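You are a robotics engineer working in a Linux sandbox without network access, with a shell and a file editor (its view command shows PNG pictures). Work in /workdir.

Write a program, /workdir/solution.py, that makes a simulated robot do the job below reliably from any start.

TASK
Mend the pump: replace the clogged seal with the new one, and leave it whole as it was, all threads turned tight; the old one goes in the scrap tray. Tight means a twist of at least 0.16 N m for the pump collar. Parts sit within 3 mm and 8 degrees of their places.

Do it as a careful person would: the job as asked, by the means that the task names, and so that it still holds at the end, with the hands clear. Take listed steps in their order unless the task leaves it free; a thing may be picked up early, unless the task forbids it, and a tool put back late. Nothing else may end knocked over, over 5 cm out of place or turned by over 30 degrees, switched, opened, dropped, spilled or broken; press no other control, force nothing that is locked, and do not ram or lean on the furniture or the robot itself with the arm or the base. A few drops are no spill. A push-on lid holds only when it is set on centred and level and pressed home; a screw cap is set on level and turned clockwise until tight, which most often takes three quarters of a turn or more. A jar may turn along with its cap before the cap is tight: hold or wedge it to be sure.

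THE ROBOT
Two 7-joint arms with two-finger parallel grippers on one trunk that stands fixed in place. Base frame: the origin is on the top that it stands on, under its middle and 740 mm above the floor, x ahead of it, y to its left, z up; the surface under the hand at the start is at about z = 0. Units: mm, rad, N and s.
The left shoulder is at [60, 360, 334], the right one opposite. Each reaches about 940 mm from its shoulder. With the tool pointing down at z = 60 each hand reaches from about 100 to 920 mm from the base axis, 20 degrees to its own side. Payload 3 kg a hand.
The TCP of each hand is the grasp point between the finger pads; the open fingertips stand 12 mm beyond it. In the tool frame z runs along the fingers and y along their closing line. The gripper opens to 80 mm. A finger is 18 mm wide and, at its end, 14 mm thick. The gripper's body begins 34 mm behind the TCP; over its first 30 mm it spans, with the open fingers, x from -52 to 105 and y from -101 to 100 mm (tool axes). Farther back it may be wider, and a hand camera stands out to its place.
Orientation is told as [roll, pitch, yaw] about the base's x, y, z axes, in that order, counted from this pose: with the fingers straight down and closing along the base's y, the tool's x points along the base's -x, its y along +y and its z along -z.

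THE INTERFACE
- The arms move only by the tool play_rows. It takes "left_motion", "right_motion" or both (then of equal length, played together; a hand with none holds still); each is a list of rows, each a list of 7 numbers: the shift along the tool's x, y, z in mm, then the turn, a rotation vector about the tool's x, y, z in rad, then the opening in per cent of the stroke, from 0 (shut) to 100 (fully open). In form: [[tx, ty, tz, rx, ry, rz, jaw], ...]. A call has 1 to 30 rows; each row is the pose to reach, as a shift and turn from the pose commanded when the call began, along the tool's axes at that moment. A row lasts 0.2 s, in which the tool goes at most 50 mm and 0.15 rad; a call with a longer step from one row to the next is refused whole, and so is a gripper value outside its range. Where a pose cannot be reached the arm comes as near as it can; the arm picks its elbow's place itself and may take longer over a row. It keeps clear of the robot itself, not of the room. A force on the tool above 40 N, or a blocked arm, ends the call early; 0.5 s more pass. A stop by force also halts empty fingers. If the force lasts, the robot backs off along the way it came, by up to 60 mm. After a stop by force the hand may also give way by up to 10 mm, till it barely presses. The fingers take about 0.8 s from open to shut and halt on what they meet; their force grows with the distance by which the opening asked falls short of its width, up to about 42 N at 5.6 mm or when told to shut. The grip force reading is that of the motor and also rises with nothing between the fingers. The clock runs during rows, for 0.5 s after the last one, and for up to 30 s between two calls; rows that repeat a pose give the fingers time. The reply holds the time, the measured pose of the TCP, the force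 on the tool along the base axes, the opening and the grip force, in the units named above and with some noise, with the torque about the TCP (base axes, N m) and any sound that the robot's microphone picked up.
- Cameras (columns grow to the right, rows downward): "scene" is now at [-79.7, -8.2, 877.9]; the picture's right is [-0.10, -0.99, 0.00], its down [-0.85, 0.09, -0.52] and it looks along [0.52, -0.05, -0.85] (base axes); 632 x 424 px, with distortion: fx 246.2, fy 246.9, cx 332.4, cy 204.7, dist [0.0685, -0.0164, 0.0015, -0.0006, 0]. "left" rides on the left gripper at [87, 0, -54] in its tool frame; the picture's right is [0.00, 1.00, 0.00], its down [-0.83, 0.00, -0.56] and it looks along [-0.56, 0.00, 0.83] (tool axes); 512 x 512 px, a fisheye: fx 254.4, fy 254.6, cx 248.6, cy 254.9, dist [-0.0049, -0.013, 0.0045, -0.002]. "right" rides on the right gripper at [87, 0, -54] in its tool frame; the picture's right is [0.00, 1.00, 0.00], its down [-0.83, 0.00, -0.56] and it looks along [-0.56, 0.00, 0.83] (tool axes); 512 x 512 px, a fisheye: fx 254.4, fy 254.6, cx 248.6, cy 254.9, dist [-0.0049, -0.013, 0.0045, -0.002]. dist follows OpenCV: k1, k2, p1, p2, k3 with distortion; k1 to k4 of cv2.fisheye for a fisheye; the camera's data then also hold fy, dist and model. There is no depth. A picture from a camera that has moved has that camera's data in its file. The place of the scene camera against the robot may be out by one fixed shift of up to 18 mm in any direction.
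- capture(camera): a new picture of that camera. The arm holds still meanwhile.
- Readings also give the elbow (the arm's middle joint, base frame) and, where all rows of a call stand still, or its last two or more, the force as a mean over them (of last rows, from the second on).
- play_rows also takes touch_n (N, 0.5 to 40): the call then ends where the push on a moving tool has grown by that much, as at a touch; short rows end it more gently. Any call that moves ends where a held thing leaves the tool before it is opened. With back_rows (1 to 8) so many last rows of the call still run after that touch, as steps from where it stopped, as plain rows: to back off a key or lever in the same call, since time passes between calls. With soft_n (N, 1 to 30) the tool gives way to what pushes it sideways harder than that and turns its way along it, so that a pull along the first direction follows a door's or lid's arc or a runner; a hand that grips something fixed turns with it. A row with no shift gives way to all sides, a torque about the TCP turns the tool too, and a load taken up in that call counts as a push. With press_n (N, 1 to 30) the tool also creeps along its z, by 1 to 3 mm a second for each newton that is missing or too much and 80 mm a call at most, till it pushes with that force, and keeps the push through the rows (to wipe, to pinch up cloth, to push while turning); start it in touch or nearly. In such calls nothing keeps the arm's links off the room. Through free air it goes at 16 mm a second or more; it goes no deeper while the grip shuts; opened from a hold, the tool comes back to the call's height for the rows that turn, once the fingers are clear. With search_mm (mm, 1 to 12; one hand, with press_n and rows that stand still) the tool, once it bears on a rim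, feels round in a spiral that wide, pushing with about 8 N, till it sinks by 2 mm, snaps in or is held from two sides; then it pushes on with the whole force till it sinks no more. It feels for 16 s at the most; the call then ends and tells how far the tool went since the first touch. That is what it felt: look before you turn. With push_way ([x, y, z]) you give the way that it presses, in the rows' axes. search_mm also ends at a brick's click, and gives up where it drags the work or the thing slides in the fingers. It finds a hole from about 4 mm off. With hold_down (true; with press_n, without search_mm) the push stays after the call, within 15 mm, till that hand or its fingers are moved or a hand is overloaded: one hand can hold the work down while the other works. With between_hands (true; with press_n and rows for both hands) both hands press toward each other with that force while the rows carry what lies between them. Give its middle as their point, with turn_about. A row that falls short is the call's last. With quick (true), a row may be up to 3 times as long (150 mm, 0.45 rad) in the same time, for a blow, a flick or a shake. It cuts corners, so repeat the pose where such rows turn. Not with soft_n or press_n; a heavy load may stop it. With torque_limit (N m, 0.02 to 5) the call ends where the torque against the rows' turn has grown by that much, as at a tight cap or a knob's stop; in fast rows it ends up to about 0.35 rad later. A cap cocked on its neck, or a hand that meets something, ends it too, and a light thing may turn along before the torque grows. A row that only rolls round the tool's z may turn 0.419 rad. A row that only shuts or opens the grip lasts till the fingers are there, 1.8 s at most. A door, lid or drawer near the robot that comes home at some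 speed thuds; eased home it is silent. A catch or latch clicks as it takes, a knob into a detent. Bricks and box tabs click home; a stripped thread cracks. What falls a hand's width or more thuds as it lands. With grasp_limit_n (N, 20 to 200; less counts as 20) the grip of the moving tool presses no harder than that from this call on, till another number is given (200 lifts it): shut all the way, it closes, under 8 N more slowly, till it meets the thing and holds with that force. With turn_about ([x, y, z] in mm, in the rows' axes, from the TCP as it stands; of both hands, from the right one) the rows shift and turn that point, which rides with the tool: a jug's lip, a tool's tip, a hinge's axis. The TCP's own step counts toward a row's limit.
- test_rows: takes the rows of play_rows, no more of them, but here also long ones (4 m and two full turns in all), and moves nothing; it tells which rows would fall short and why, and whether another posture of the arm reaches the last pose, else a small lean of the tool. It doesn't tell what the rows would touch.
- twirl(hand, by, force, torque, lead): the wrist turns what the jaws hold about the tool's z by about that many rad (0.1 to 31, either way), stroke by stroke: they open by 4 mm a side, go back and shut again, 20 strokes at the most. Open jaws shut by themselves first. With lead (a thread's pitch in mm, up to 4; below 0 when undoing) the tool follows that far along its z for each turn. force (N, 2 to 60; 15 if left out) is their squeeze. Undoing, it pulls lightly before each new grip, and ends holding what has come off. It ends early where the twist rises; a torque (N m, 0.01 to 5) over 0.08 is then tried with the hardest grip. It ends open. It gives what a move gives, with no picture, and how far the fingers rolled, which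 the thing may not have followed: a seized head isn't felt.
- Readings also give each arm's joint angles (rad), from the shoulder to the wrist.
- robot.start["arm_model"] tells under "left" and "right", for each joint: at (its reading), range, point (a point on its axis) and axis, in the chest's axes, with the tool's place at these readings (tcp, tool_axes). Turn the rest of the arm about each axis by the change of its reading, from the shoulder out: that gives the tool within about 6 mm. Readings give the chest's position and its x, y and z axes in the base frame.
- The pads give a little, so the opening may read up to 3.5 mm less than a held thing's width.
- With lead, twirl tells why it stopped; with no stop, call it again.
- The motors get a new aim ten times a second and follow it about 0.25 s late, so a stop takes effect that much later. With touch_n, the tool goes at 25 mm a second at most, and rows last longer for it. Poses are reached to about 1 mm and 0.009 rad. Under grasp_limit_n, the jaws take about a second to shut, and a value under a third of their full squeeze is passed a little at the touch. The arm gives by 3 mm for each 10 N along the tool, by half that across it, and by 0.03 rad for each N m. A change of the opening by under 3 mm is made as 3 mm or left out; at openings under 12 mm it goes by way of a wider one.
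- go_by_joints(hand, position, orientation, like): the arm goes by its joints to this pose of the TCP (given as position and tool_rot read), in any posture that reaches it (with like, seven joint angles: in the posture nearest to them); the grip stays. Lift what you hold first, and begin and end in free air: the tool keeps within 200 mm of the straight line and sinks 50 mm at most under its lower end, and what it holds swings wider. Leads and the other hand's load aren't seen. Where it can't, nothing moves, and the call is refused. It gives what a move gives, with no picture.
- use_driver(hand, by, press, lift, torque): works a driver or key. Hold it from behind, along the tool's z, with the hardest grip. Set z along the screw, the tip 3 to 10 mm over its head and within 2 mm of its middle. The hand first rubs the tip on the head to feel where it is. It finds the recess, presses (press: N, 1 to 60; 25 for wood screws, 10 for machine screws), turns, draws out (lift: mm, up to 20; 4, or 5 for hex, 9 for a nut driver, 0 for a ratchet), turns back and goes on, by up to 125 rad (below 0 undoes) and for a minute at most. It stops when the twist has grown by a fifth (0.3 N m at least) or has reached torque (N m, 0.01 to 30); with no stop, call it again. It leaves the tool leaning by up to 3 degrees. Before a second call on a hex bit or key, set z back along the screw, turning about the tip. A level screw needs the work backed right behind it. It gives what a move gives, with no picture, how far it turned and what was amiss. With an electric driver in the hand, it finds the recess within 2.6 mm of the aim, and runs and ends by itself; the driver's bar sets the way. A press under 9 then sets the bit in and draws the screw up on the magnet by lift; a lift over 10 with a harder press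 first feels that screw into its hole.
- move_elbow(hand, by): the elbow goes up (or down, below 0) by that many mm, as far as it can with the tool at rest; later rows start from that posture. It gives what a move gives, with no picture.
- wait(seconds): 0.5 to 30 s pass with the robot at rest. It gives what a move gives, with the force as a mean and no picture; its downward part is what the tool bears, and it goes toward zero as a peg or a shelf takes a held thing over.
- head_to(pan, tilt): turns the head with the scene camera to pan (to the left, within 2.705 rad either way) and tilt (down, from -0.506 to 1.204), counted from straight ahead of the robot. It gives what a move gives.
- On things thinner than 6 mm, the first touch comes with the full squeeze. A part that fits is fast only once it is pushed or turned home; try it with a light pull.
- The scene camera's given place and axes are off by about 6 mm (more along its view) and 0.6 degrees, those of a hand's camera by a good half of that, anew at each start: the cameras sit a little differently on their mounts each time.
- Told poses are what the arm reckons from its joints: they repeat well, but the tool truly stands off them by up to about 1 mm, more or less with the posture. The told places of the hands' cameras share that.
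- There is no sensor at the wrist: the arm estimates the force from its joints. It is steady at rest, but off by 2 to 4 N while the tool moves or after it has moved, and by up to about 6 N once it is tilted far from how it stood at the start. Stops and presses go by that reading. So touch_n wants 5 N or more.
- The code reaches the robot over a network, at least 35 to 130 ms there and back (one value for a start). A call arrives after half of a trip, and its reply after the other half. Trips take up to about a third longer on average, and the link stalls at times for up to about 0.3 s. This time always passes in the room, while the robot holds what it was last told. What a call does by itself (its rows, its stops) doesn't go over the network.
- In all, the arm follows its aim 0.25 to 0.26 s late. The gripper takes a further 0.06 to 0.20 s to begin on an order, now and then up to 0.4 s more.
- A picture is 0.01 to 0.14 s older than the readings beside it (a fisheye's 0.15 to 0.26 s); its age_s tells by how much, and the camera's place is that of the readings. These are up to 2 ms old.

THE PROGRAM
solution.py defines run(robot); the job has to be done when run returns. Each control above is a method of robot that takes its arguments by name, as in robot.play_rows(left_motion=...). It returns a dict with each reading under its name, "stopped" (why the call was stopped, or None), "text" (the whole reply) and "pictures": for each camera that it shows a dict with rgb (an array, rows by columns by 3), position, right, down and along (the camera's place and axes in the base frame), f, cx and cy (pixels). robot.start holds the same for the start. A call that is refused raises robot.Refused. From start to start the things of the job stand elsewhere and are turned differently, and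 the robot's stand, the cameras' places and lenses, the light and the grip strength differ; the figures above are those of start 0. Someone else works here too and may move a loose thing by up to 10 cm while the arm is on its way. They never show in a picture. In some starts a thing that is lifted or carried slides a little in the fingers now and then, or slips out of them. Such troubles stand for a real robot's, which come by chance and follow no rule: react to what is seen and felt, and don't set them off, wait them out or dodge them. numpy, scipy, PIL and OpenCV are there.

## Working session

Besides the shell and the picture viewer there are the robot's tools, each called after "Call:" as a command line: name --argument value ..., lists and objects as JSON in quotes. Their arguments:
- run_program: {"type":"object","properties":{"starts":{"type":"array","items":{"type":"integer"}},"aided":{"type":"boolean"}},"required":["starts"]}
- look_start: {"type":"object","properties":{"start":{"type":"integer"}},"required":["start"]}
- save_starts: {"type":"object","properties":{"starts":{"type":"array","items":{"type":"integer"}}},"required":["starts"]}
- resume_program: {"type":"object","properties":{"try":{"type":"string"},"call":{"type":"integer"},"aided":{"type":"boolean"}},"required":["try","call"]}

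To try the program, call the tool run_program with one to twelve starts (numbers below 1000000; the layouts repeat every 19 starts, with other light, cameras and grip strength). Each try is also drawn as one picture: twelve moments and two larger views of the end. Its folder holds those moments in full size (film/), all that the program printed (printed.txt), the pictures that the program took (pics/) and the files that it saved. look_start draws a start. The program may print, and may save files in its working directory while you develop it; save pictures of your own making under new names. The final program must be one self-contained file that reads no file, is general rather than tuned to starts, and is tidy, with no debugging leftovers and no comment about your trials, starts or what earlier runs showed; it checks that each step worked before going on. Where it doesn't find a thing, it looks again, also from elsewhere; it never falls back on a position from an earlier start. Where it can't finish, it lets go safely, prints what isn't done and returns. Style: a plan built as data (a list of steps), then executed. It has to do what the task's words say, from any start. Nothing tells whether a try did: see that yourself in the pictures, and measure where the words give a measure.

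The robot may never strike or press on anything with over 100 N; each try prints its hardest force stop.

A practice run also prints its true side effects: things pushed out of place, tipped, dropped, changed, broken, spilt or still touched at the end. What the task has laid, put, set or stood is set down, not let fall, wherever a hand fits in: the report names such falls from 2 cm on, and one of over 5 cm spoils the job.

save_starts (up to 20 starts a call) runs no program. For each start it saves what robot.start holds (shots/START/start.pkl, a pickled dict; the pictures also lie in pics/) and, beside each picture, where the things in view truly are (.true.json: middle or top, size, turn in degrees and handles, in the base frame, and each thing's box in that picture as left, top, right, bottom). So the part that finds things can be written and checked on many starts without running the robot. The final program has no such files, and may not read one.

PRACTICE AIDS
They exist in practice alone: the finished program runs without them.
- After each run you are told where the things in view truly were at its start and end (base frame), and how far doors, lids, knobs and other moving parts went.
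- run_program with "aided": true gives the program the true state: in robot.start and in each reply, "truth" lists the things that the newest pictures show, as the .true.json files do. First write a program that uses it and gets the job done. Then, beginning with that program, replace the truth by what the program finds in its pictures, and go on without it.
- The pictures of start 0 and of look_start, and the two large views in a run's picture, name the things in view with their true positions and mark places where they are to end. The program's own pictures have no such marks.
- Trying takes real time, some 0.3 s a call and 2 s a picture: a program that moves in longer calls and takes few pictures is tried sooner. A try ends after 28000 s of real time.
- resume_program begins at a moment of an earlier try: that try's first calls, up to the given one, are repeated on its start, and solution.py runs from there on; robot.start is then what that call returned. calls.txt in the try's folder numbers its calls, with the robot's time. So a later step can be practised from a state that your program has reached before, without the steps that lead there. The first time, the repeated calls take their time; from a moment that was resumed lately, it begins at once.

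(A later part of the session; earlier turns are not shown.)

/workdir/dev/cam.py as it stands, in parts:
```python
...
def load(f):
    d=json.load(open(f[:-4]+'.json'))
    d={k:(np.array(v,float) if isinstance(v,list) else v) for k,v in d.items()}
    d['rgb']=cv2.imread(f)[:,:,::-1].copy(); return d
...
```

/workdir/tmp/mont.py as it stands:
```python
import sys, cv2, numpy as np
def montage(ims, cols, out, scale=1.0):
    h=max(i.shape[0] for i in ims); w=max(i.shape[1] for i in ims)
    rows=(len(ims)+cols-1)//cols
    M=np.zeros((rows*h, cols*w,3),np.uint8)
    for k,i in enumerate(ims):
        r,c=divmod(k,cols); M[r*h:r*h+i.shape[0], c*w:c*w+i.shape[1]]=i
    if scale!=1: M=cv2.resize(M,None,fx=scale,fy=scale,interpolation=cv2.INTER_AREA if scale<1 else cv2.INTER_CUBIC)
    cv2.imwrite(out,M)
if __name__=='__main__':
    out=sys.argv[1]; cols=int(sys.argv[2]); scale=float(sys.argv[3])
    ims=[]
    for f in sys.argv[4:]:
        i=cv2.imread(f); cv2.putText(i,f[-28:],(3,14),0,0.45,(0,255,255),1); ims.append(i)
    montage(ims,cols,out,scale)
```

```bash
cd /workdir; cat src/e_body.py src/g_job.py
```

```text
# ------------------------------------------------------------------ moving the robot

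class Body:
    """Moves the arms and keeps the latest readings."""

    def __init__(self, robot, planner):
        self.robot, self.planner, self.now = robot, planner, dict(robot.start)
        self.opening = {hand: min(self.now[hand + "_gripper_width"], 80.0) for hand in HANDS}
        self.load = {hand: np.empty((0, 4)) for hand in HANDS}
        self.aim = {hand: self.pose(hand)[1] for hand in HANDS}
        self.heard = ""

    def call(self, control, **arguments):
        reply = getattr(self.robot, control)(**arguments)
        self.now.update(reply)
        self.heard += " ".join(line for line in reply["text"].splitlines() if line.startswith("heard"))
        return reply

    def pose(self, hand):
        axes = Rotation.from_euler("xyz", self.now[hand + "_tool_rot"]).as_matrix() * [-1, 1, -1]
        return np.array(self.now[hand + "_position"], float), axes

    def joints(self, hand):
        return np.array(self.now[hand + "_joint angles"], float)

    def width(self, hand):
        return self.now[hand + "_gripper_width"]

    def lift_force(self, hand):
        return self.now[hand + "_wrist_force"][2]

    def play(self, hand, shifts, spins=0.0, **options):
        """Play rows of shifts (base axes) and turns about the vertical; tell whether they ran to their end."""
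        axes = self.pose(hand)[1]
        if Rotation.from_matrix(axes.T @ self.aim[hand]).magnitude() < 0.02:
            axes = self.aim[hand]
        spins = np.broadcast_to(spins, len(shifts))
        rows = np.column_stack([np.array(shifts) @ axes, np.outer(spins, axes[2]), np.full(len(spins), self.opening[hand] / 0.8)])
        stopped = self.call("play_rows", **{hand + "_motion": rows.tolist()}, **options)["stopped"]
        self.aim[hand] = axes if stopped else about_z(spins[-1]) @ axes
        return not stopped

    def slide(self, hand, shift, pace=12.0, stay=0, **options):
        """Shift the hand by pace mm a row and hold it there for stay more rows."""
        rows = int(np.clip(math.ceil(np.linalg.norm(shift) / pace), 1, 30 - stay))
        return self.play(hand, np.outer(np.minimum(np.arange(1, rows + stay + 1) / rows, 1), shift), **options)

    def jaws(self, hand, opening, **options):
        if opening != self.opening[hand] or options:
            self.opening[hand] = opening
            self.play(hand, [np.zeros(3)], **options)

    def lower(self, hand, height, overrun=0.0):
        """Go straight down to a height of the TCP, or by overrun below it; return the height at which it ends.

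        A touch ends the move. One that comes early is tried again, as the force reading may mislead.
        """
        for _ in range(4):
            top = self.pose(hand)[0][2]
            brisk = np.arange(5, top - height - 5, 5)[:20]
            done = brisk[-1] if len(brisk) else 0
            drops = np.r_[brisk, np.linspace(done, top - height + overrun, 9)[1:]]
            free = self.play(hand, np.outer(-drops, UP), touch_n=7)
            reached = self.pose(hand)[0][2]
            if free or reached < height + 1.5 or reached > top - 1:
                break
        return reached

    def reach(self, hand, point, axes, like):
        angles = Rotation.from_matrix(axes * [-1, 1, -1]).as_euler("xyz")
        try:
            stopped = self.call("go_by_joints", hand=hand, position=point.tolist(), orientation=angles.tolist(), like=like.tolist())["stopped"]
        except self.robot.Refused as refusal:
            raise Trouble(f"the {hand} arm cannot go to {point.round()}: {refusal}") from refusal
        self.aim[hand] = axes
        if stopped:
            raise Trouble(f"the {hand} arm was stopped on its way: {stopped}")

    def travel(self, hand, posture, point=None, axes=None):
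        """Take the hand through free air to a posture, and there to the exact pose if one is given."""
        arm, start = self.planner.arms[hand], self.joints(hand)
        balls = np.vstack([gripper_balls(max(self.width(hand), self.opening[hand])), self.load[hand]])
        route = self.planner.route(hand, start, posture, balls, self.joints(other(hand)))
        if route is None:
            raise Trouble(f"there is no free way for the {hand} arm")
        hops = []
        for a, b in zip([start] + route, route):
            length = np.linalg.norm(np.diff(arm.tool(np.linspace(a, b, 9))[0], axis=0), axis=1).sum()
            count = 1 + int(max(np.abs((b - a) * [1, 1, 1, 1, 1, 1, 0.4]).max() / 0.8, length / 220))
            hops += list(np.linspace(a, b, count + 1)[1:])
        points, turns = arm.tool(np.array(hops))
        if point is not None:
            points[-1], turns[-1] = point, axes
        for hop in zip(points, turns, hops):
            self.reach(hand, *hop)

    def approach(self, station, point=None, axes=None):
        """Go to the outer end of a station, or to a pose close to that."""
        arm = self.planner.arms[station.hand]
        low, high = arm.tool(station.path[[0, -1]])[0]
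        point = station.point + high - low if point is None else point
        axes = station.axes if axes is None else axes
        self.travel(station.hand, arm.solve(point, axes, station.path[-1:])[0][0], point, axes)

    def rest(self, hand):
        if np.abs(self.joints(hand) - REST).max() > 0.2:
            self.travel(hand, REST)

    def picture(self, camera, hand=None):
        """A picture that is taken once everything has come to rest."""
        self.call("wait", seconds=0.5)
        return self.call("capture", camera=camera)["pictures"][camera]


# ------------------------------------------------------------------ the job

@dataclass
class Hold:
    """A part in a hand: where its underside is and how it is turned, in the tool's axes."""
    name: str
    hand: str
    place: np.ndarray
    axes: np.ndarray


class Job:
    """The skills that the plan is made of. Each can be begun again after trouble."""

    def __init__(self, robot):
        self.room = Room({"unseen": Thing((LEAFLET_HEIGHT + 15) * UP)})
        self.planner = Planner(robot.start, self.room)
        self.body = Body(robot, self.planner)
        self.eyes = Eyes(self.body, self.room)
        self.things, self.hold = self.room.things, None

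    # looking round

    def survey(self):
        body = self.body
        for hand in HANDS:
            body.slide(hand, max(400 - body.pose(hand)[0][2], 0) * UP, pace=35)
        for hand in sorted(HANDS, key=lambda hand: -abs(body.pose(hand)[0][1])):
            body.rest(hand)
        for hand in HANDS:
            self.eyes.calibrate(hand)
        self.things.update(self.eyes.survey())
        self.things.pop("unseen", None)
        jug = self.things["jug"]
        self.things["plunger"] = Thing(jug.place)
        for name in ("old seal", "collar", "spring", "head"):
            self.things[name] = Thing(jug.place + PARTS[name].seat * UP, jug.yaw + math.pi)

    def find_pump(self):
        """Look at the pump from close by, and put right what the view from afar made of it."""
        stations = [station for hand in HANDS for station in self.planner.grasps(hand, "head", 0.0)[:1]]
        stations = stations or [station for hand in HANDS for station in self.planner.grasps(hand, "head", PITCHES[3])[:1]]
        if not stations:
            raise Trouble("no hand gets over the pump")
        station = min(stations, key=lambda station: station.cost)
        self.body.approach(station)
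        shift = self.see_pump(station.hand)
        self.eyes.scene_shift = self.eyes.scene_shift + shift
        for name in ("tray", "leaflet", "new seal"):
            self.things[name].place = self.things[name].place + shift

    def glance(self):
        moved = self.eyes.glance()
        if moved:
            raise Trouble(f"the {moved[0]} is away from where it was")

    def see_pump(self, hand):
        shift = self.eyes.pump(hand, self.hold) - self.things["jug"].place
        for name, thing in self.things.items():
            if name in ("jug", "plunger") or thing.place[2] > 50:
                thing.place = thing.place + shift
        return shift

    def where(self, name):
        place = self.things[name].place
        return "pump" if place[2] > 50 else "tray" if place[2] > 2 else "table"

    # taking and putting

    def come_over(self, station, name):
        """Bring the open hand over a part, by sight; the station moves with what is seen."""
        body, hand = self.body, station.hand
        self.glance()
        body.rest(other(hand))
        body.jaws(hand, PARTS[name].opening)
        body.approach(station)
        for _ in range(3):
            before = self.things[name].place
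            if self.where(name) == "pump":
                self.see_pump(hand)
            else:
                self.things[name] = self.eyes.part(hand, name)
            shift = self.things[name].place - before
            if np.linalg.norm(shift) > 12:
                raise Trouble(f"the {name} is {np.linalg.norm(shift):.0f} mm from where it was")
            station.point = station.point + shift
            body.approach(station)
            if np.linalg.norm(shift) < 4:
                break
        if body.lower(hand, station.point[2]) > station.point[2] + 2.5:
            raise Trouble(f"the fingers met something over the {name}")

    def close_on(self, hand, name):
        part, body = PARTS[name], self.body
        body.jaws(hand, 0, grasp_limit_n=part.squeeze)
        if not -4 < body.width(hand) - 2 * part.radius < 3:
            raise Trouble(f"the fingers closed to {body.width(hand):.1f} mm on the {name}")

    def take_up(self, hand, name):
        """From here on the part counts as being in the hand."""
        thing, (point, axes) = self.things.pop(name), self.body.pose(hand)
        place = axes.T @ (thing.place - point) * [1, 0, 1]
        self.hold = Hold(name, hand, place, axes.T @ about_z(thing.yaw))
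        load = part_balls(PARTS[name], 0)
        load[:, :3] = place + (load[:, :3] + PARTS[name].grip * UP) @ self.hold.axes.T
        self.body.load[hand] = load

    def held_thing(self):
        point, axes = self.body.pose(self.hold.hand)
        turn = axes @ self.hold.axes
        return Thing(point + axes @ self.hold.place, math.atan2(turn[1, 0], turn[0, 0]))

    def check_hold(self):
        hold = self.hold
        if hold and self.body.width(hold.hand) < 2 * PARTS[hold.name].radius - 5:
            self.let_go()
            raise Trouble(f"the {hold.name} slipped out of the fingers")

    def let_go(self):
        hold = self.hold
        self.things[hold.name] = self.held_thing()
        self.hold, self.body.load[hold.hand] = None, np.empty((0, 4))
        self.body.jaws(hold.hand, PARTS[hold.name].opening - 4)

    def lift_out(self):
        """Lift the held part clear of the plunger or the table."""
        hand, bottom = self.hold.hand, self.held_thing().place[2]
        rise = max(CLEAR - bottom, 10) if bottom > 50 else HOVER - 5
        self.body.slide(hand, rise * UP, pace=6)
        self.check_hold()

    def pick(self, name, goal):
        """Take a part in a grasp from which it can go to its goal, or else to a better place on the table."""
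        postures = {hand: self.body.joints(hand) for hand in HANDS}
        grasp = self.planner.transfer(name, goal, postures) or self.planner.transfer(name, "table", postures)
        if grasp is None:
            raise Trouble(f"no hand gets at the {name}")
        print("  pick", name, grasp.hand, grasp.point.round(), (Rotation.from_matrix(grasp.axes*[1,-1,-1]).as_euler('yxz')[[2,0,1]]/DEG).round())
        self.come_over(grasp, name)
        self.close_on(grasp.hand, name)
        self.take_up(grasp.hand, name)
        self.lift_out()

    def set_down_station(self, goal):
        """The best station for putting the held part at its goal, or else on the table; and which it is."""
        hold, body = self.hold, self.body
        upright = hold.axes.T
        for goal in (goal, "table"):
            stations = self.planner.set_downs(hold.hand, hold.name, goal, upright, -upright @ hold.place, 0.0)
            if stations:
                posture = body.joints(hold.hand)
                return min(stations, key=lambda station: station.cost + motion(station.path[-1], posture)), goal
        raise Trouble(f"there is no place for the {hold.name}")

    def put(self, goal):
        body, hold = self.body, self.hold
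        self.eyes.glance()
        station, goal = self.set_down_station(goal)
        print("  put", hold.name, goal, station.hand, station.point.round(), (Rotation.from_matrix(station.axes*[1,-1,-1]).as_euler('yxz')[[2,0,1]]/DEG).round())
        body.approach(station)
        self.check_hold()
        if goal == "pump":
            self.fit(station)
        else:
            if goal == "tray":
                before, self.things["tray"] = self.things["tray"], self.eyes.tray(hold.hand)
                if np.linalg.norm(self.things["tray"].place - before.place) > 6:
                    return
            self.eyes.look_held(hold)
            reached = body.lower(hold.hand, station.point[2], overrun=6)
            print("  set down at", round(reached - station.point[2], 1))
            self.check_hold()
            if reached > station.point[2] + 12:
                raise Trouble(f"something is in the way of the {hold.name}")
        self.let_go()
        place = self.things[hold.name].place
        if goal == "pump":
            place[:2] = self.things["jug"].place[:2]
        else:
            place[2] = TRAY_FLOOR * (goal == "tray")
        body.slide(hold.hand, max(HOVER, (CLEAR + 12 - station.point[2]) * (goal == "pump")) * UP)

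    def fit(self, station):
        """Thread the held part over the plunger, down to where it rests."""
        body, hold = self.body, self.hold
        part = PARTS[hold.name]
        rests = part.seat + {"collar": THREAD_LENGTH, "head": 6.5}.get(hold.name, 0)
        body.slide(hold.hand, (PLUNGER_TOP + 12 - self.held_thing().place[2]) * UP)
        self.see_pump(hold.hand)
        hold.place = self.eyes.held(hold)
        point = self.things["jug"].place - station.axes @ hold.place
        body.approach(station, point + (PLUNGER_TOP + 12) * UP)
        reached = body.lower(hold.hand, point[2] + rests, overrun=3) - point[2]
        self.check_hold()
        print(f"  {hold.name} rests at {reached:.1f}")
        if reached > rests + 2:
            raise Trouble(f"the {hold.name} stops {reached - rests:.1f} mm too high")
        if part.spout:
            self.press_home(point[2] + part.seat)

    def press_home(self, height):
        body, hand = self.body, self.hold.hand
        body.heard = ""
        for _ in range(10):
            body.slide(hand, -2 * UP, pace=1, stay=2)
            if "snap" in body.heard or body.lift_force(hand) > 33:
                break
        print("  pressed with", body.lift_force(hand), body.heard, body.pose(hand)[0][2] - height)
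        body.slide(hand, 0.3 * max(body.lift_force(hand) - 3, 0) * UP, pace=2, stay=1)
        if "snap" not in body.heard:
            raise Trouble("the head did not snap home")

    def bring(self, name, goal):
        for _ in range(5):
            if self.hold is None:
                if self.where(name) == goal:
                    return
                self.pick(name, goal)
            self.put(goal)
        raise Trouble(f"the {name} does not get to the {goal}")

    # the head and the collar

    def pull_head(self):
        body = self.body
        pair = self.planner.pulls()
        if pair is None:
            raise Trouble("the hands find no room to pull the head off")
        puller, holder = pair
        hand, helper, jug = puller.hand, holder.hand, self.things["jug"].place
        self.come_over(puller, "head")
        self.close_on(hand, "head")
        self.take_up(hand, "head")
        body.slide(hand, PLUNGER_PLAY * UP, pace=3, touch_n=7)
        self.eyes.glance()
        holder.point = holder.point + self.things["jug"].place - jug
        body.jaws(helper, 0)
        body.approach(holder)
        body.slide(helper, holder.point + 14 * UP - body.pose(helper)[0], pace=8, touch_n=8)
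        reached = body.lower(helper, holder.point[2] - 3, overrun=12)
        print("  holder touches at", reached, holder.point[2])
        body.play(helper, np.zeros((8, 3)), press_n=22, hold_down=True, push_way=(-body.pose(helper)[1][2]).tolist())
        body.heard, start = "", body.pose(hand)[0][2]
        for _ in range(14):
            body.slide(hand, 2.5 * UP, pace=1.25, stay=2)
            print("  pull", body.pose(hand)[0][2], body.lift_force(hand), body.now[helper + "_wrist_force"], body.pose(helper)[0])
            if "pop" in body.heard or body.lift_force(hand) < -33:
                break
        body.slide(hand, 8 * UP, pace=3, touch_n=7)
        body.slide(helper, 20 * UP, pace=6)
        body.slide(helper, 20 * UP - 40 * holder.axes[:, 2])
        body.rest(helper)
        self.check_hold()
        if "pop" not in body.heard:
            raise Trouble("the head did not come off")

    def collar_station(self):
        stations = [station for station in map(self.planner.strokes, HANDS) if station and station.sweep > 0.6]
        if not stations:
            raise Trouble("no hand can turn the collar")
        return min(stations, key=lambda station: station.cost)

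    def spin(self, hand, angle, rise=0.0, pace=0.14, **options):
        """Turn the hand about the vertical; tell how far it went and whether it ran to its end."""
        before = self.body.pose(hand)[1]
        shares = np.linspace(0, 1, 1 + math.ceil(abs(angle) / pace))[1:]
        free = self.body.play(hand, np.outer(shares, rise * UP), shares * angle, **options)
        turn = self.body.pose(hand)[1] @ before.T
        return angle / 2 + wrap(math.atan2(turn[1, 0], turn[0, 0]) - angle / 2), free

    def unscrew(self):
        body, station, part = self.body, self.collar_station(), PARTS["collar"]
        hand, lead, turned_by = station.hand, THREAD_PITCH / math.tau, 0.0
        self.come_over(station, "collar")
        while turned_by < 5 * math.tau:
            self.close_on(hand, "collar")
            angle, _ = self.spin(hand, station.sweep, station.sweep * lead)
            turned_by += angle
            print("  turned", turned_by, body.pose(hand)[0], body.joints(hand), body.now[hand + "_wrist_force"])
            if turned_by * lead > THREAD_LENGTH - 1:
                top = body.pose(hand)[0][2]
                body.slide(hand, 7 * UP, pace=1, stay=2, touch_n=6)
                print("  pull test", body.pose(hand)[0][2] - top, body.lift_force(hand), body.now["stopped"])
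                if not body.now["stopped"] and body.lift_force(hand) > -5:
                    self.things["collar"].place[2] = body.pose(hand)[0][2] - part.grip
                    self.take_up(hand, "collar")
                    self.lift_out()
                    return
                body.slide(hand, (top - body.pose(hand)[0][2]) * UP, pace=2)
            body.jaws(hand, part.opening - 6)
            self.spin(hand, -angle, pace=0.4)
        raise Trouble("the collar does not come off")

    def tighten(self):
        body, station, part = self.body, self.collar_station(), PARTS["collar"]
        hand, lead, turned_by = station.hand, THREAD_PITCH / math.tau, 0.0
        low = station.point[2]
        station.point = station.point + (self.things["collar"].place[2] - part.seat - 1) * UP
        self.come_over(station, "collar")
        angle = -station.sweep
        while turned_by < 5 * math.tau:
            self.spin(hand, -angle, pace=0.4)
            self.close_on(hand, "collar")
            if turned_by == 0:
                body.slide(hand, -1.5 * UP)
            sink = min(station.sweep * lead, max(body.pose(hand)[0][2] - low + 1, 0))
            angle, free = self.spin(hand, -station.sweep, -sink, torque_limit=0.45)
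            turned_by -= angle
            print("  turned", turned_by, body.pose(hand)[0], body.now[hand + "_wrist_torque"], body.now[hand + "_wrist_force"], free)
            if not free:
                for _ in range(3):
                    more, free = self.spin(hand, -0.2, pace=0.02, torque_limit=0.5)
                    print("   more", more, free, body.now[hand + "_wrist_torque"])
                body.jaws(hand, part.opening - 6)
                self.things["collar"].place[2] = part.seat
                body.slide(hand, 70 * UP)
                return
            body.jaws(hand, part.opening - 6)
        raise Trouble("the collar does not get tight")

    def clear_hands(self):
        self.eyes.glance()
        for hand in HANDS:
            self.body.rest(hand)
        self.eyes.glance()


PLAN = [
    ("look over the table", Job.survey),
    ("find the pump", Job.find_pump),
    ("pull the head off", Job.pull_head),
    ("set the head aside", Job.bring, "head", "table"),
    ("set the spring aside", Job.bring, "spring", "table"),
    ("unscrew the collar", Job.unscrew),
    ("set the collar aside", Job.bring, "collar", "table"),
    ("put the clogged seal in the scrap tray", Job.bring, "old seal", "tray"),
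    ("fit the new seal", Job.bring, "new seal", "pump"),
    ("set the collar on", Job.bring, "collar", "pump"),
    ("turn the collar tight", Job.tighten),
    ("put the spring back", Job.bring, "spring", "pump"),
    ("press the head on", Job.bring, "head", "pump"),
    ("take the hands clear", Job.clear_hands),
]


def run(robot):
    job = Job(robot)
    for index, (title, skill, *arguments) in enumerate(PLAN):
        for attempt in range(3):
            print(f"{title} t={job.body.now['time_s']}")
            try:
                skill(job, *arguments)
                break
            except Trouble as trouble:
                print(f"{title}: {trouble}")
                if "from where it was" not in str(trouble):
                    job.eyes.debug()
                    return
        else:
            return
    print("done")
```

```bash
cd /workdir; cat src/f1_view.py src/f_aided.py
```

```text
# ------------------------------------------------------------------ pictures

class View:
    """A picture with its camera, whose told place is put right by a shift."""

    def __init__(self, picture, shift=0.0):
        self.picture, self.position = picture, np.array(picture["position"], float) + shift
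        self.axes = np.array([picture[key] for key in ("right", "down", "along")], float)
        self.rgb = np.asarray(picture["rgb"], np.float32)
        self.hidden = np.zeros(self.rgb.shape[:2], np.uint8)

    def project(self, points):
        lens, k = self.picture, self.picture["dist"]
        x, y, z = np.moveaxis(((points - self.position) @ self.axes.T).astype(np.float32), -1, 0)
        if lens["model"] == "fisheye":
            off = np.hypot(x, y) + 1e-6
            angle = np.arctan2(off, z)
            square = np.minimum(angle * angle, 2)
            scale = angle / off * (1 + square * (k[0] + square * (k[1] + square * (k[2] + square * k[3]))))
            x, y = x * scale, y * scale
        else:
            x, y = x / np.maximum(z, 1), y / np.maximum(z, 1)
            square = np.minimum(x * x + y * y, 3)
            scale = 1 + square * (k[0] + square * (k[1] + square * k[4])) + 2 * (k[2] * y + k[3] * x)
            x, y = x * scale + k[3] * square, y * scale + k[2] * square
        return np.stack([lens["f"] * x + lens["cx"], lens["fy"] * y + lens["cy"]], -1).astype(np.float32)

    def hide(self, balls):
        """Mark what lies behind the balls as hidden."""
        rays = unit(balls[:, :3] - self.position)
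        across = unit(np.cross(rays, self.axes[0]))
        angles = np.arange(12)[:, None, None] * math.tau / 12
        rings = balls[:, :3] + 1.1 * balls[:, 3:] * (np.cos(angles) * across + np.sin(angles) * np.cross(rays, across))
        for ring in self.project(rings.swapaxes(0, 1)[rays @ self.axes[2] > 0.3]):
            cv2.fillConvexPoly(self.hidden, cv2.convexHull(np.clip(ring, -2000, 2000).astype(np.int32)), 1)

    def tint(self, colour):
        """For each pixel, how surely it has that colour, from 0 to 1."""
        channel, low, high = TINTS[colour]
        rgb = cv2.GaussianBlur(self.rgb, (0, 0), 0.6)
        lit = rgb[rgb.sum(-1) > 120][::5]
        rgb = rgb / np.median(lit / lit.mean(1, keepdims=True), axis=0)
        excess = (rgb[..., channel] - np.delete(rgb, channel, -1).max(-1)) / (rgb.sum(-1) + 30)
        return np.clip((excess - low) / (high - low), 0, 1)


TINTS = {"red": (0, 0.1, 0.3), "green": (1, 0.015, 0.06), "blue": (2, 0.04, 0.14)}


def sample(layer, pixels):
    return cv2.remap(layer, pixels, None, cv2.INTER_LINEAR)


def climb(score, start, spread, rounds=9, size=120):
    """The numbers near start that score best, found by a cloud of trials that draws together; and their score."""
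    random, middle, cover = np.random.default_rng(0), np.array(start, float), np.diag(np.square(spread))
    for _ in range(rounds):
        trials = random.multivariate_normal(middle, cover, size)
        best = trials[np.argsort(-score(trials))[:size // 8]]
        middle, cover = best.mean(0), (best - middle).T @ (best - middle) / len(best)
    return middle, score(middle[None])[0]


def seek(score, values, peaks=3):
    """Try every combination of the values, then climb from the best few; return the best numbers and their score."""
    trials = combinations(*values).T
    steps = np.array([value[1] - value[0] if len(value) > 1 else 1e-6 for value in values])
    scores = np.concatenate([score(chunk) for chunk in np.array_split(trials, 1 + len(trials) // 2000)])
    found = []
    for _ in range(peaks):
        best = trials[np.argmax(scores)]
        found.append(climb(score, best, steps / 2))
        scores[(np.abs(trials - best) < 2.5 * steps).all(1)] = -np.inf
    return max(found, key=lambda peak: peak[1])


def about(middle, reach, step):
    count = round(reach / step)
    return middle + step * np.arange(-count, count + 1)


# ------------------------------------------------------------------ things as patterns of colour

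@dataclass
class Pattern:
    """Points of a thing that have a colour, and points round about that do not."""
    colour: str
    inside: np.ndarray
    outside: np.ndarray
    step: float          # how finely it has to be sought
    turn: float          # how far round it has to be sought

    def scorer(self, view):
        """Scores poses (x, y, yaw): 1 where it is seen whole, 0 where it is hidden and -1 where it is missing."""
        tint, shown = view.tint(self.colour), 1.0 - view.hidden
        layers = [(points, (layer * shown).astype(np.float32)) for points, layer in ((self.inside, 2 * tint - 1), (self.outside, -1.5 * tint))]

        def score(poses):
            turn, place = about_z(poses[:, 2]).swapaxes(1, 2), poses[:, None] * [1, 1, 0]
            return sum(sample(layer, view.project(points @ turn + place)).mean(1) for points, layer in layers)
        return score


def ring(radius, height, count):
    angles = np.arange(count) * math.tau / count
    return np.column_stack([radius * np.cos(angles), radius * np.sin(angles), np.full(count, height)])


def rim(half_x, half_y, height, count=32):
    """Points round a level rectangle."""
    points = ring(1, 0, count)
    return points / np.abs(points).max(1, keepdims=True) * [half_x, half_y, 0] + height * UP


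def leaflet_pattern():
    """The green jugs that are printed on the leaflet."""
    prints = [(155, 226, 33, 24), (-99, 54, 34, 34), (104, 43, 26, 18), (49, 216, 19, 13), (-52, 212, 15, 11),
              (-154, 215, 19, 13), (152, 126, 18, 13), (50, 124, 16, 11), (-52, 123, 14, 10)]
    inside = np.vstack([rim(0.6 * wide, 0.6 * high, 0, 8) + [y, up, 0] for y, up, wide, high in prints])
    outside = np.vstack([rim(wide + 15, high + 15, 0, 12) + [y, up, 0] for y, up, wide, high in prints])
    face = np.array([[0, 1, 0], [math.sin(LEAFLET_LEAN), 0, math.cos(LEAFLET_LEAN)], [0, 0, 0]])
    foot = np.array([-LEAFLET_DEPTH / 2, 0, 0])
    return Pattern("green", foot + inside @ face, foot + outside @ face, 14, 48 * DEG)


PATTERNS = {
    "leaflet": leaflet_pattern(),
    "jug": Pattern("green", rim(48, 48, 68), np.vstack([rim(62, 62, 68), rim(76, 76, 68)]), 10, 40 * DEG),
    "tray": Pattern("red", np.vstack([rim(50, 40, 22), rim(25, 20, 22, 8)]), rim(61, 51, 22), 12, 90 * DEG),
    "new seal": Pattern("blue", ring(10, 12, 12), ring(20, 12, 12), 5, 0),
}


def spot(view, name, near=None):
    """Seek a thing all over the table, or near a place; return it with its score."""
    pattern = PATTERNS[name]
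    step = pattern.step
    xs, ys = (about(250, 320, step), about(0, 440, step)) if near is None else (about(at, 130, step) for at in near[:2])
    (x, y, yaw), score = seek(pattern.scorer(view), (xs, ys, about(0, pattern.turn, 8 * DEG)))
    return Thing(np.array([x, y, 0.0]), yaw), score


NAMES={'head':'pump head','spring':'pump spring','collar':'pump collar','old seal':'clogged seal','new seal':'new seal'}
import json
class Eyes:
    def __init__(self, body, room):
        self.body,self.room=body,room; self.log=[]
        call=body.call
        def spy(control,**a):
            r=call(control,**a)
            for l in r['text'].split('\n'):
                if not l.startswith(('left_','right_','chest','head pan','time_s','left joints','right joints')) and 'as much as was asked' not in l and 'stops so far' not in l and control!='capture': print('   |',control,l[:200])
            if control=='go_by_joints':
                e=np.abs(body.joints(a['hand'])-a['like']).max()
                e=np.abs((body.joints(a['hand'])-a['like'])@np.array([[1,0,1,0,0,0,0],[0,1,0,0,0,0,0],[0,0,0,1,0,0,0],[0,0,0,0,1,0,0],[0,0,0,0,0,0,1]]).T).max()
                if e>0.15: print('   posture off by',e.round(2),body.joints(a['hand']),np.round(a['like'],2))
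            return r
        body.call=spy
    def shot(self,cam,what):
        self.body.picture(cam); T=self.body.now.get('truth') or []
        self.log.append(dict(cam=cam,what=what,truth=T,now={k:v for k,v in self.body.now.items() if k.startswith(('left_','right_','time'))}))
        json.dump(self.log,open('looks.json','w'))
        return {t['name']:dict(t,centre=t.get('centre') or t['top']) for t in T}
    def thing(self,name,t):
        p=np.array([*t['centre'][:2],t['foot_top_z'][0]]); yaw=(t['yaw']-90)*DEG
        if name=='head': p[:2]-=17.5*np.array([math.cos(yaw),math.sin(yaw)])
        if t['tilt']>3: print('   tilted',name,t)
        return Thing(p,yaw)
    def calibrate(self,hand): self.shot(hand,['fingers'])
    def overview(self):
        body=self.body
        self.shot('scene',['glance',{n:[*t.place,t.yaw] for n,t in self.room.things.items()}]); view=View(body.now['pictures']['scene'],self.scene_shift)
        for hand,arm in body.planner.arms.items():
            view.hide(arm.balls(body.joints(hand)[None],np.vstack([gripper_balls(body.width(hand)),body.load[hand]]))[0]+[0,0,0,10])
        return view
    def survey(self):
        self.body.call('head_to',pan=0.0,tilt=1.15); self.scene_shift=np.zeros(3)
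        view=self.overview(); found={n:spot(view,n) for n in PATTERNS}
        return {n:t for n,(t,s) in found.items()}
    def glance(self):
        view,moved,out=self.overview(),[],''
        for name in ('leaflet','tray','new seal'):
            thing=self.room.things.get(name)
            if thing is None or thing.place[2]>2: continue
            here=PATTERNS[name].scorer(view)(np.array([[*thing.place[:2],thing.yaw]]))[0]
            found,score=spot(view,name,thing.place); d=np.linalg.norm(found.place-thing.place)
            out+=' %s %.2f/%.2f/%.0f'%(name,here,score,d)
            if score>max(here+0.2,0.5 if name=='new seal' else 0.15) and d>10 and here<0.1:
                self.room.things[name]=found; moved.append(name); print('   MOVED',name,thing,found)
        print('   glance t=%.0f'%self.body.now['time_s'],out)
        return moved
    def pump(self,hand,hold):
        T=self.T=self.shot(hand,['pump',hold and [hold.name,hold.place.tolist(),hold.axes.tolist()],[n for n,t in self.room.things.items() if t.place[2]>50]])
        t=T.get('pump barrel') or T.get('pump plunger') or T.get('green paint jug') or T.get('pump collar')
        return np.array([*t['centre'][:2],0.])
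    def part(self,hand,name):
        T=self.shot(hand,['part',name,self.room.things[name].place.tolist(),self.room.things[name].yaw])
        if NAMES[name] not in T: T=self.shot('scene',['lost',name])
        return self.thing(name,T[NAMES[name]])
    def tray(self,hand):
        T=self.shot(hand,['tray'])
        if 'scrap tray' not in T: T=self.shot('scene',['lost','tray'])
        t=T['scrap tray']; return Thing(np.array([*t['centre'][:2],0.]),t['yaw']*DEG)
    def held(self,hold):
        if NAMES[hold.name] not in self.T: print('   held not in truth'); return hold.place
        p,R=self.body.pose(hold.hand); new=R.T@(self.thing(hold.name,self.T[NAMES[hold.name]]).place-p)
        print('   in hand',hold.name,(new-hold.place).round(1))
        return new if np.abs(new-hold.place).max()>1.2 else hold.place
    def look_held(self,hold):
        self.T=self.shot(hold.hand,['held',hold.name,hold.place.tolist(),hold.axes.tolist()]); return self.held(hold)
    def debug(self):
        for c in ('left','right','scene'):
            T=self.shot(c,['debug'])
            for t in T.values():
                if 'tilt' in t and 'leaf' not in t['name']: print('   ',c,t['name'],t['centre'],t['yaw'],t['tilt'],t['foot_top_z'])
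```

```bash
cd /workdir; ls runs/020_start4 runs/020_start4/film runs/020_start4/pics; cat runs/020_start4/printed.txt | head -40; cat runs/020_start4/calls.txt | head -30; python3 - <<'E'
import json
print(json.dumps(json.load(open('/workdir/shots/4/pics/000_scene.true.json')),indent=0)[:3000])
E
```

```text
runs/020_start4:
calls.txt
film
film.png
looks.json
pics
printed.txt
solution.py

runs/020_start4/film:
00_0s.png
01_0s.png
02_5s.png
03_5s.png
04_5s.png
05_11s.png
06_11s.png
07_12s.png
08_12s.png
09_12s.png
10_12s.png
11_12s.png

runs/020_start4/pics:
000_left.json
000_left.png
000_right.json
000_right.png
000_scene.json
000_scene.png
009_left.json
009_left.png
011_right.json
011_right.png
014_scene.json
014_scene.png
look over the table t=0.0
   | go_by_joints stopped (right hand): the force on the tool passed its limit at 40 N (the readings are from after the stop); the commanded pose is now the measured one
   posture off by 0.16 [ 0.71  -0.478 -0.36   2.206 -0.293  1.337  0.497] [ 0.68 -0.6  -0.5   2.28 -0.38  1.37  0.39]
look over the table: the right arm was stopped on its way: stopped (right hand): the force on the tool passed its limit at 40 N (the readings are from after the stop); the commanded pose is now the measured one
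    left new seal [119.0, 24.0, 8.0] 4.0 0 [0.0, 16.0]
    left pump collar [70.0, 150.0, 100.0] -90.0 0 [80.0, 120.0]
    left pump head [52.0, 150.0, 154.0] -90.0 0 [143.0, 165.0]
    right new seal [119.0, 24.0, 8.0] 4.0 0 [0.0, 16.0]
    right pump collar [70.0, 150.0, 100.0] -90.0 0 [80.0, 120.0]
    right pump head [52.0, 150.0, 154.0] -90.0 0 [143.0, 165.0]
    scene new seal [119.0, 24.0, 8.0] 4.0 0 [0.0, 16.0]
    scene pump collar [70.0, 150.0, 100.0] -90.0 0 [80.0, 120.0]
    scene pump head [52.0, 150.0, 154.0] -90.0 0 [143.0, 165.0]
1 1.0 s play_rows
2 2.0 s play_rows
3 3.7 s go_by_joints
4 5.3 s go_by_joints
5 6.6 s go_by_joints
6 7.8 s go_by_joints
7 8.9 s wait
8 9.1 s capture
9 10.2 s wait
10 10.3 s capture
11 11.4 s wait
12 11.5 s capture
{
"time_s": 0.0,
"things": [
{
"name": "new seal",
"centre": [
119.0,
24.0,
8.0
],
"size": [
26.0,
26.0,
16.0
],
"yaw": 4.0,
"tilt": 0,
"foot_top_z": [
0.0,
16.0
],
"box": [
306,
304,
317,
315
]
},
{
"name": "pump collar",
"centre": [
70.0,
150.0,
100.0
],
"size": [
43.0,
43.0,
40.0
],
"yaw": -90.0,
"tilt": 0,
"foot_top_z": [
80.0,
120.0
],
"box": [
242,
317,
266,
342
]
},
{
"name": "pump head",
"centre": [
52.0,
150.0,
154.0
],
"size": [
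34.0,
69.0,
22.0
],
"yaw": -90.0,
"tilt": 0,
"foot_top_z": [
143.0,
165.0
],
"box": [
239,
315,
257,
353
]
},
{
"name": "scrap tray",
"top": [
100.0,
-170.0,
4.0
],
"size": [
100.0,
80.0
],
"yaw": -90.0
},
{
"name": "pump leaflet",
"centre": [
281.0,
241.0,
133.0
],
"size": [
420.0,
193.0,
265.0
],
"yaw": -92.0,
"tilt": 0,
"foot_top_z": [
0.0,
265.0
],
"box": [
95,
187,
307,
302
]
}
]
}
```

```bash
cd /workdir; export OMP_NUM_THREADS=1; python3 tmp/mont.py tmp/m1.png 3 1 shots/4/pics/000_scene.png shots/0/pics/000_scene.png shots/1/pics/000_scene.png shots/9/pics/000_scene.png shots/10/pics/000_scene.png shots/13/pics/000_scene.png; cat dev/cam.py dev/lay.py | head -80
```

```text
import json, numpy as np, cv2, glob
def load(f):
    d=json.load(open(f[:-4]+'.json'))
    d={k:(np.array(v,float) if isinstance(v,list) else v) for k,v in d.items()}
    d['rgb']=cv2.imread(f)[:,:,::-1].copy(); return d
def axes(c): return np.array([c['right'],c['down'],c['along']])
def K(c): return np.array([[c['f'],0,c['cx']],[0,c['fy'],c['cy']],[0,0,1.]])
def project(c,P):
    P=np.asarray(P,float); sh=P.shape[:-1]
    q=(P.reshape(-1,3)-c['position'])@axes(c).T; k=c['dist']
    if c['model']=='fisheye':
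        r=np.hypot(q[:,0],q[:,1])+1e-9; t=np.arctan2(r,q[:,2]); t2=t*t
        s=t*(1+t2*(k[0]+t2*(k[1]+t2*(k[2]+t2*k[3]))))/r; x,y=q[:,0]*s,q[:,1]*s
    else:
        a,b=q[:,0]/q[:,2],q[:,1]/q[:,2]; r2=a*a+b*b; s=1+r2*(k[0]+r2*(k[1]+r2*k[4]))
        x=a*s+2*k[2]*a*b+k[3]*(r2+2*a*a); y=b*s+k[2]*(r2+2*b*b)+2*k[3]*a*b
    return np.stack([c['f']*x+c['cx'],c['fy']*y+c['cy']],-1).reshape(*sh,2)
def ray(c,uv):
    uv=np.asarray(uv,float).reshape(-1,1,2)
    if c['model']=='fisheye': n=cv2.fisheye.undistortPoints(uv,K(c),c['dist'])
    else: n=cv2.undistortPoints(uv,K(c),c['dist'])
    n=n.reshape(-1,2); d=np.c_[n,np.ones(len(n))]@axes(c)
    return d/np.linalg.norm(d,axis=1,keepdims=True)
def onplane(c,uv,z):
    d=ray(c,uv); return c['position']+d*((z-c['position'][2])/d[:,2])[:,None]
def tri(obs):
    A=np.zeros((3,3)); b=np.zeros(3)
    for c,uv in obs:
        d=ray(c,uv)[0]; M=np.eye(3)-np.outer(d,d); A+=M; b+=M@c['position']
    return np.linalg.solve(A,b)
def plane_view(c,o,u,v,W,H,s):
    a,b=np.meshgrid(np.arange(int(W/s))*s,np.arange(int(H/s))*s)
    P=np.array(o,float)+a[...,None]*np.array(u,float)+b[...,None]*np.array(v,float)
    m=project(c,P).astype(np.float32)
    return cv2.remap(c['rgb'],m[...,0],m[...,1],cv2.INTER_CUBIC)[:,:,::-1].copy()
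def grid(im,x0,y0,s,step,sx=1,sy=1):
    H,W=im.shape[:2]
    for i in range(0,W):
        v=x0+sx*i*s
        if abs(v/step-round(v/step))<s/step/2: cv2.line(im,(i,0),(i,H),(0,200,255),1) if False else [cv2.circle(im,(i,j),0,(0,200,255),1) for j in range(0,H,4)]; cv2.putText(im,str(int(round(v))),(i+2,12),0,0.35,(0,255,255),1)
    for j in range(0,H):
        v=y0+sy*j*s
        if abs(v/step-round(v/step))<s/step/2: [cv2.circle(im,(i,j),0,(0,200,255),1) for i in range(0,W,4)]; cv2.putText(im,str(int(round(v))),(2,j-2),0,0.35,(0,255,255),1)
    return im
import json,pickle,glob
def layout(i):
    T={}
    for f in glob.glob(f'shots/{i}/pics/*.true.json'):
        for t in json.load(open(f))['things']:
            if 'top' in t: T['tray']=(t['top'][:2],t['yaw'])
            else: T[t['name']]=(t['centre'][:2],t['yaw'])
    return dict(jug=T['pump collar'][0],seal=T['new seal'][0],tray=T['tray'],leaf=T['pump leaflet'])
def start(i): return pickle.load(open(f'shots/{i}/start.pkl','rb'))
```

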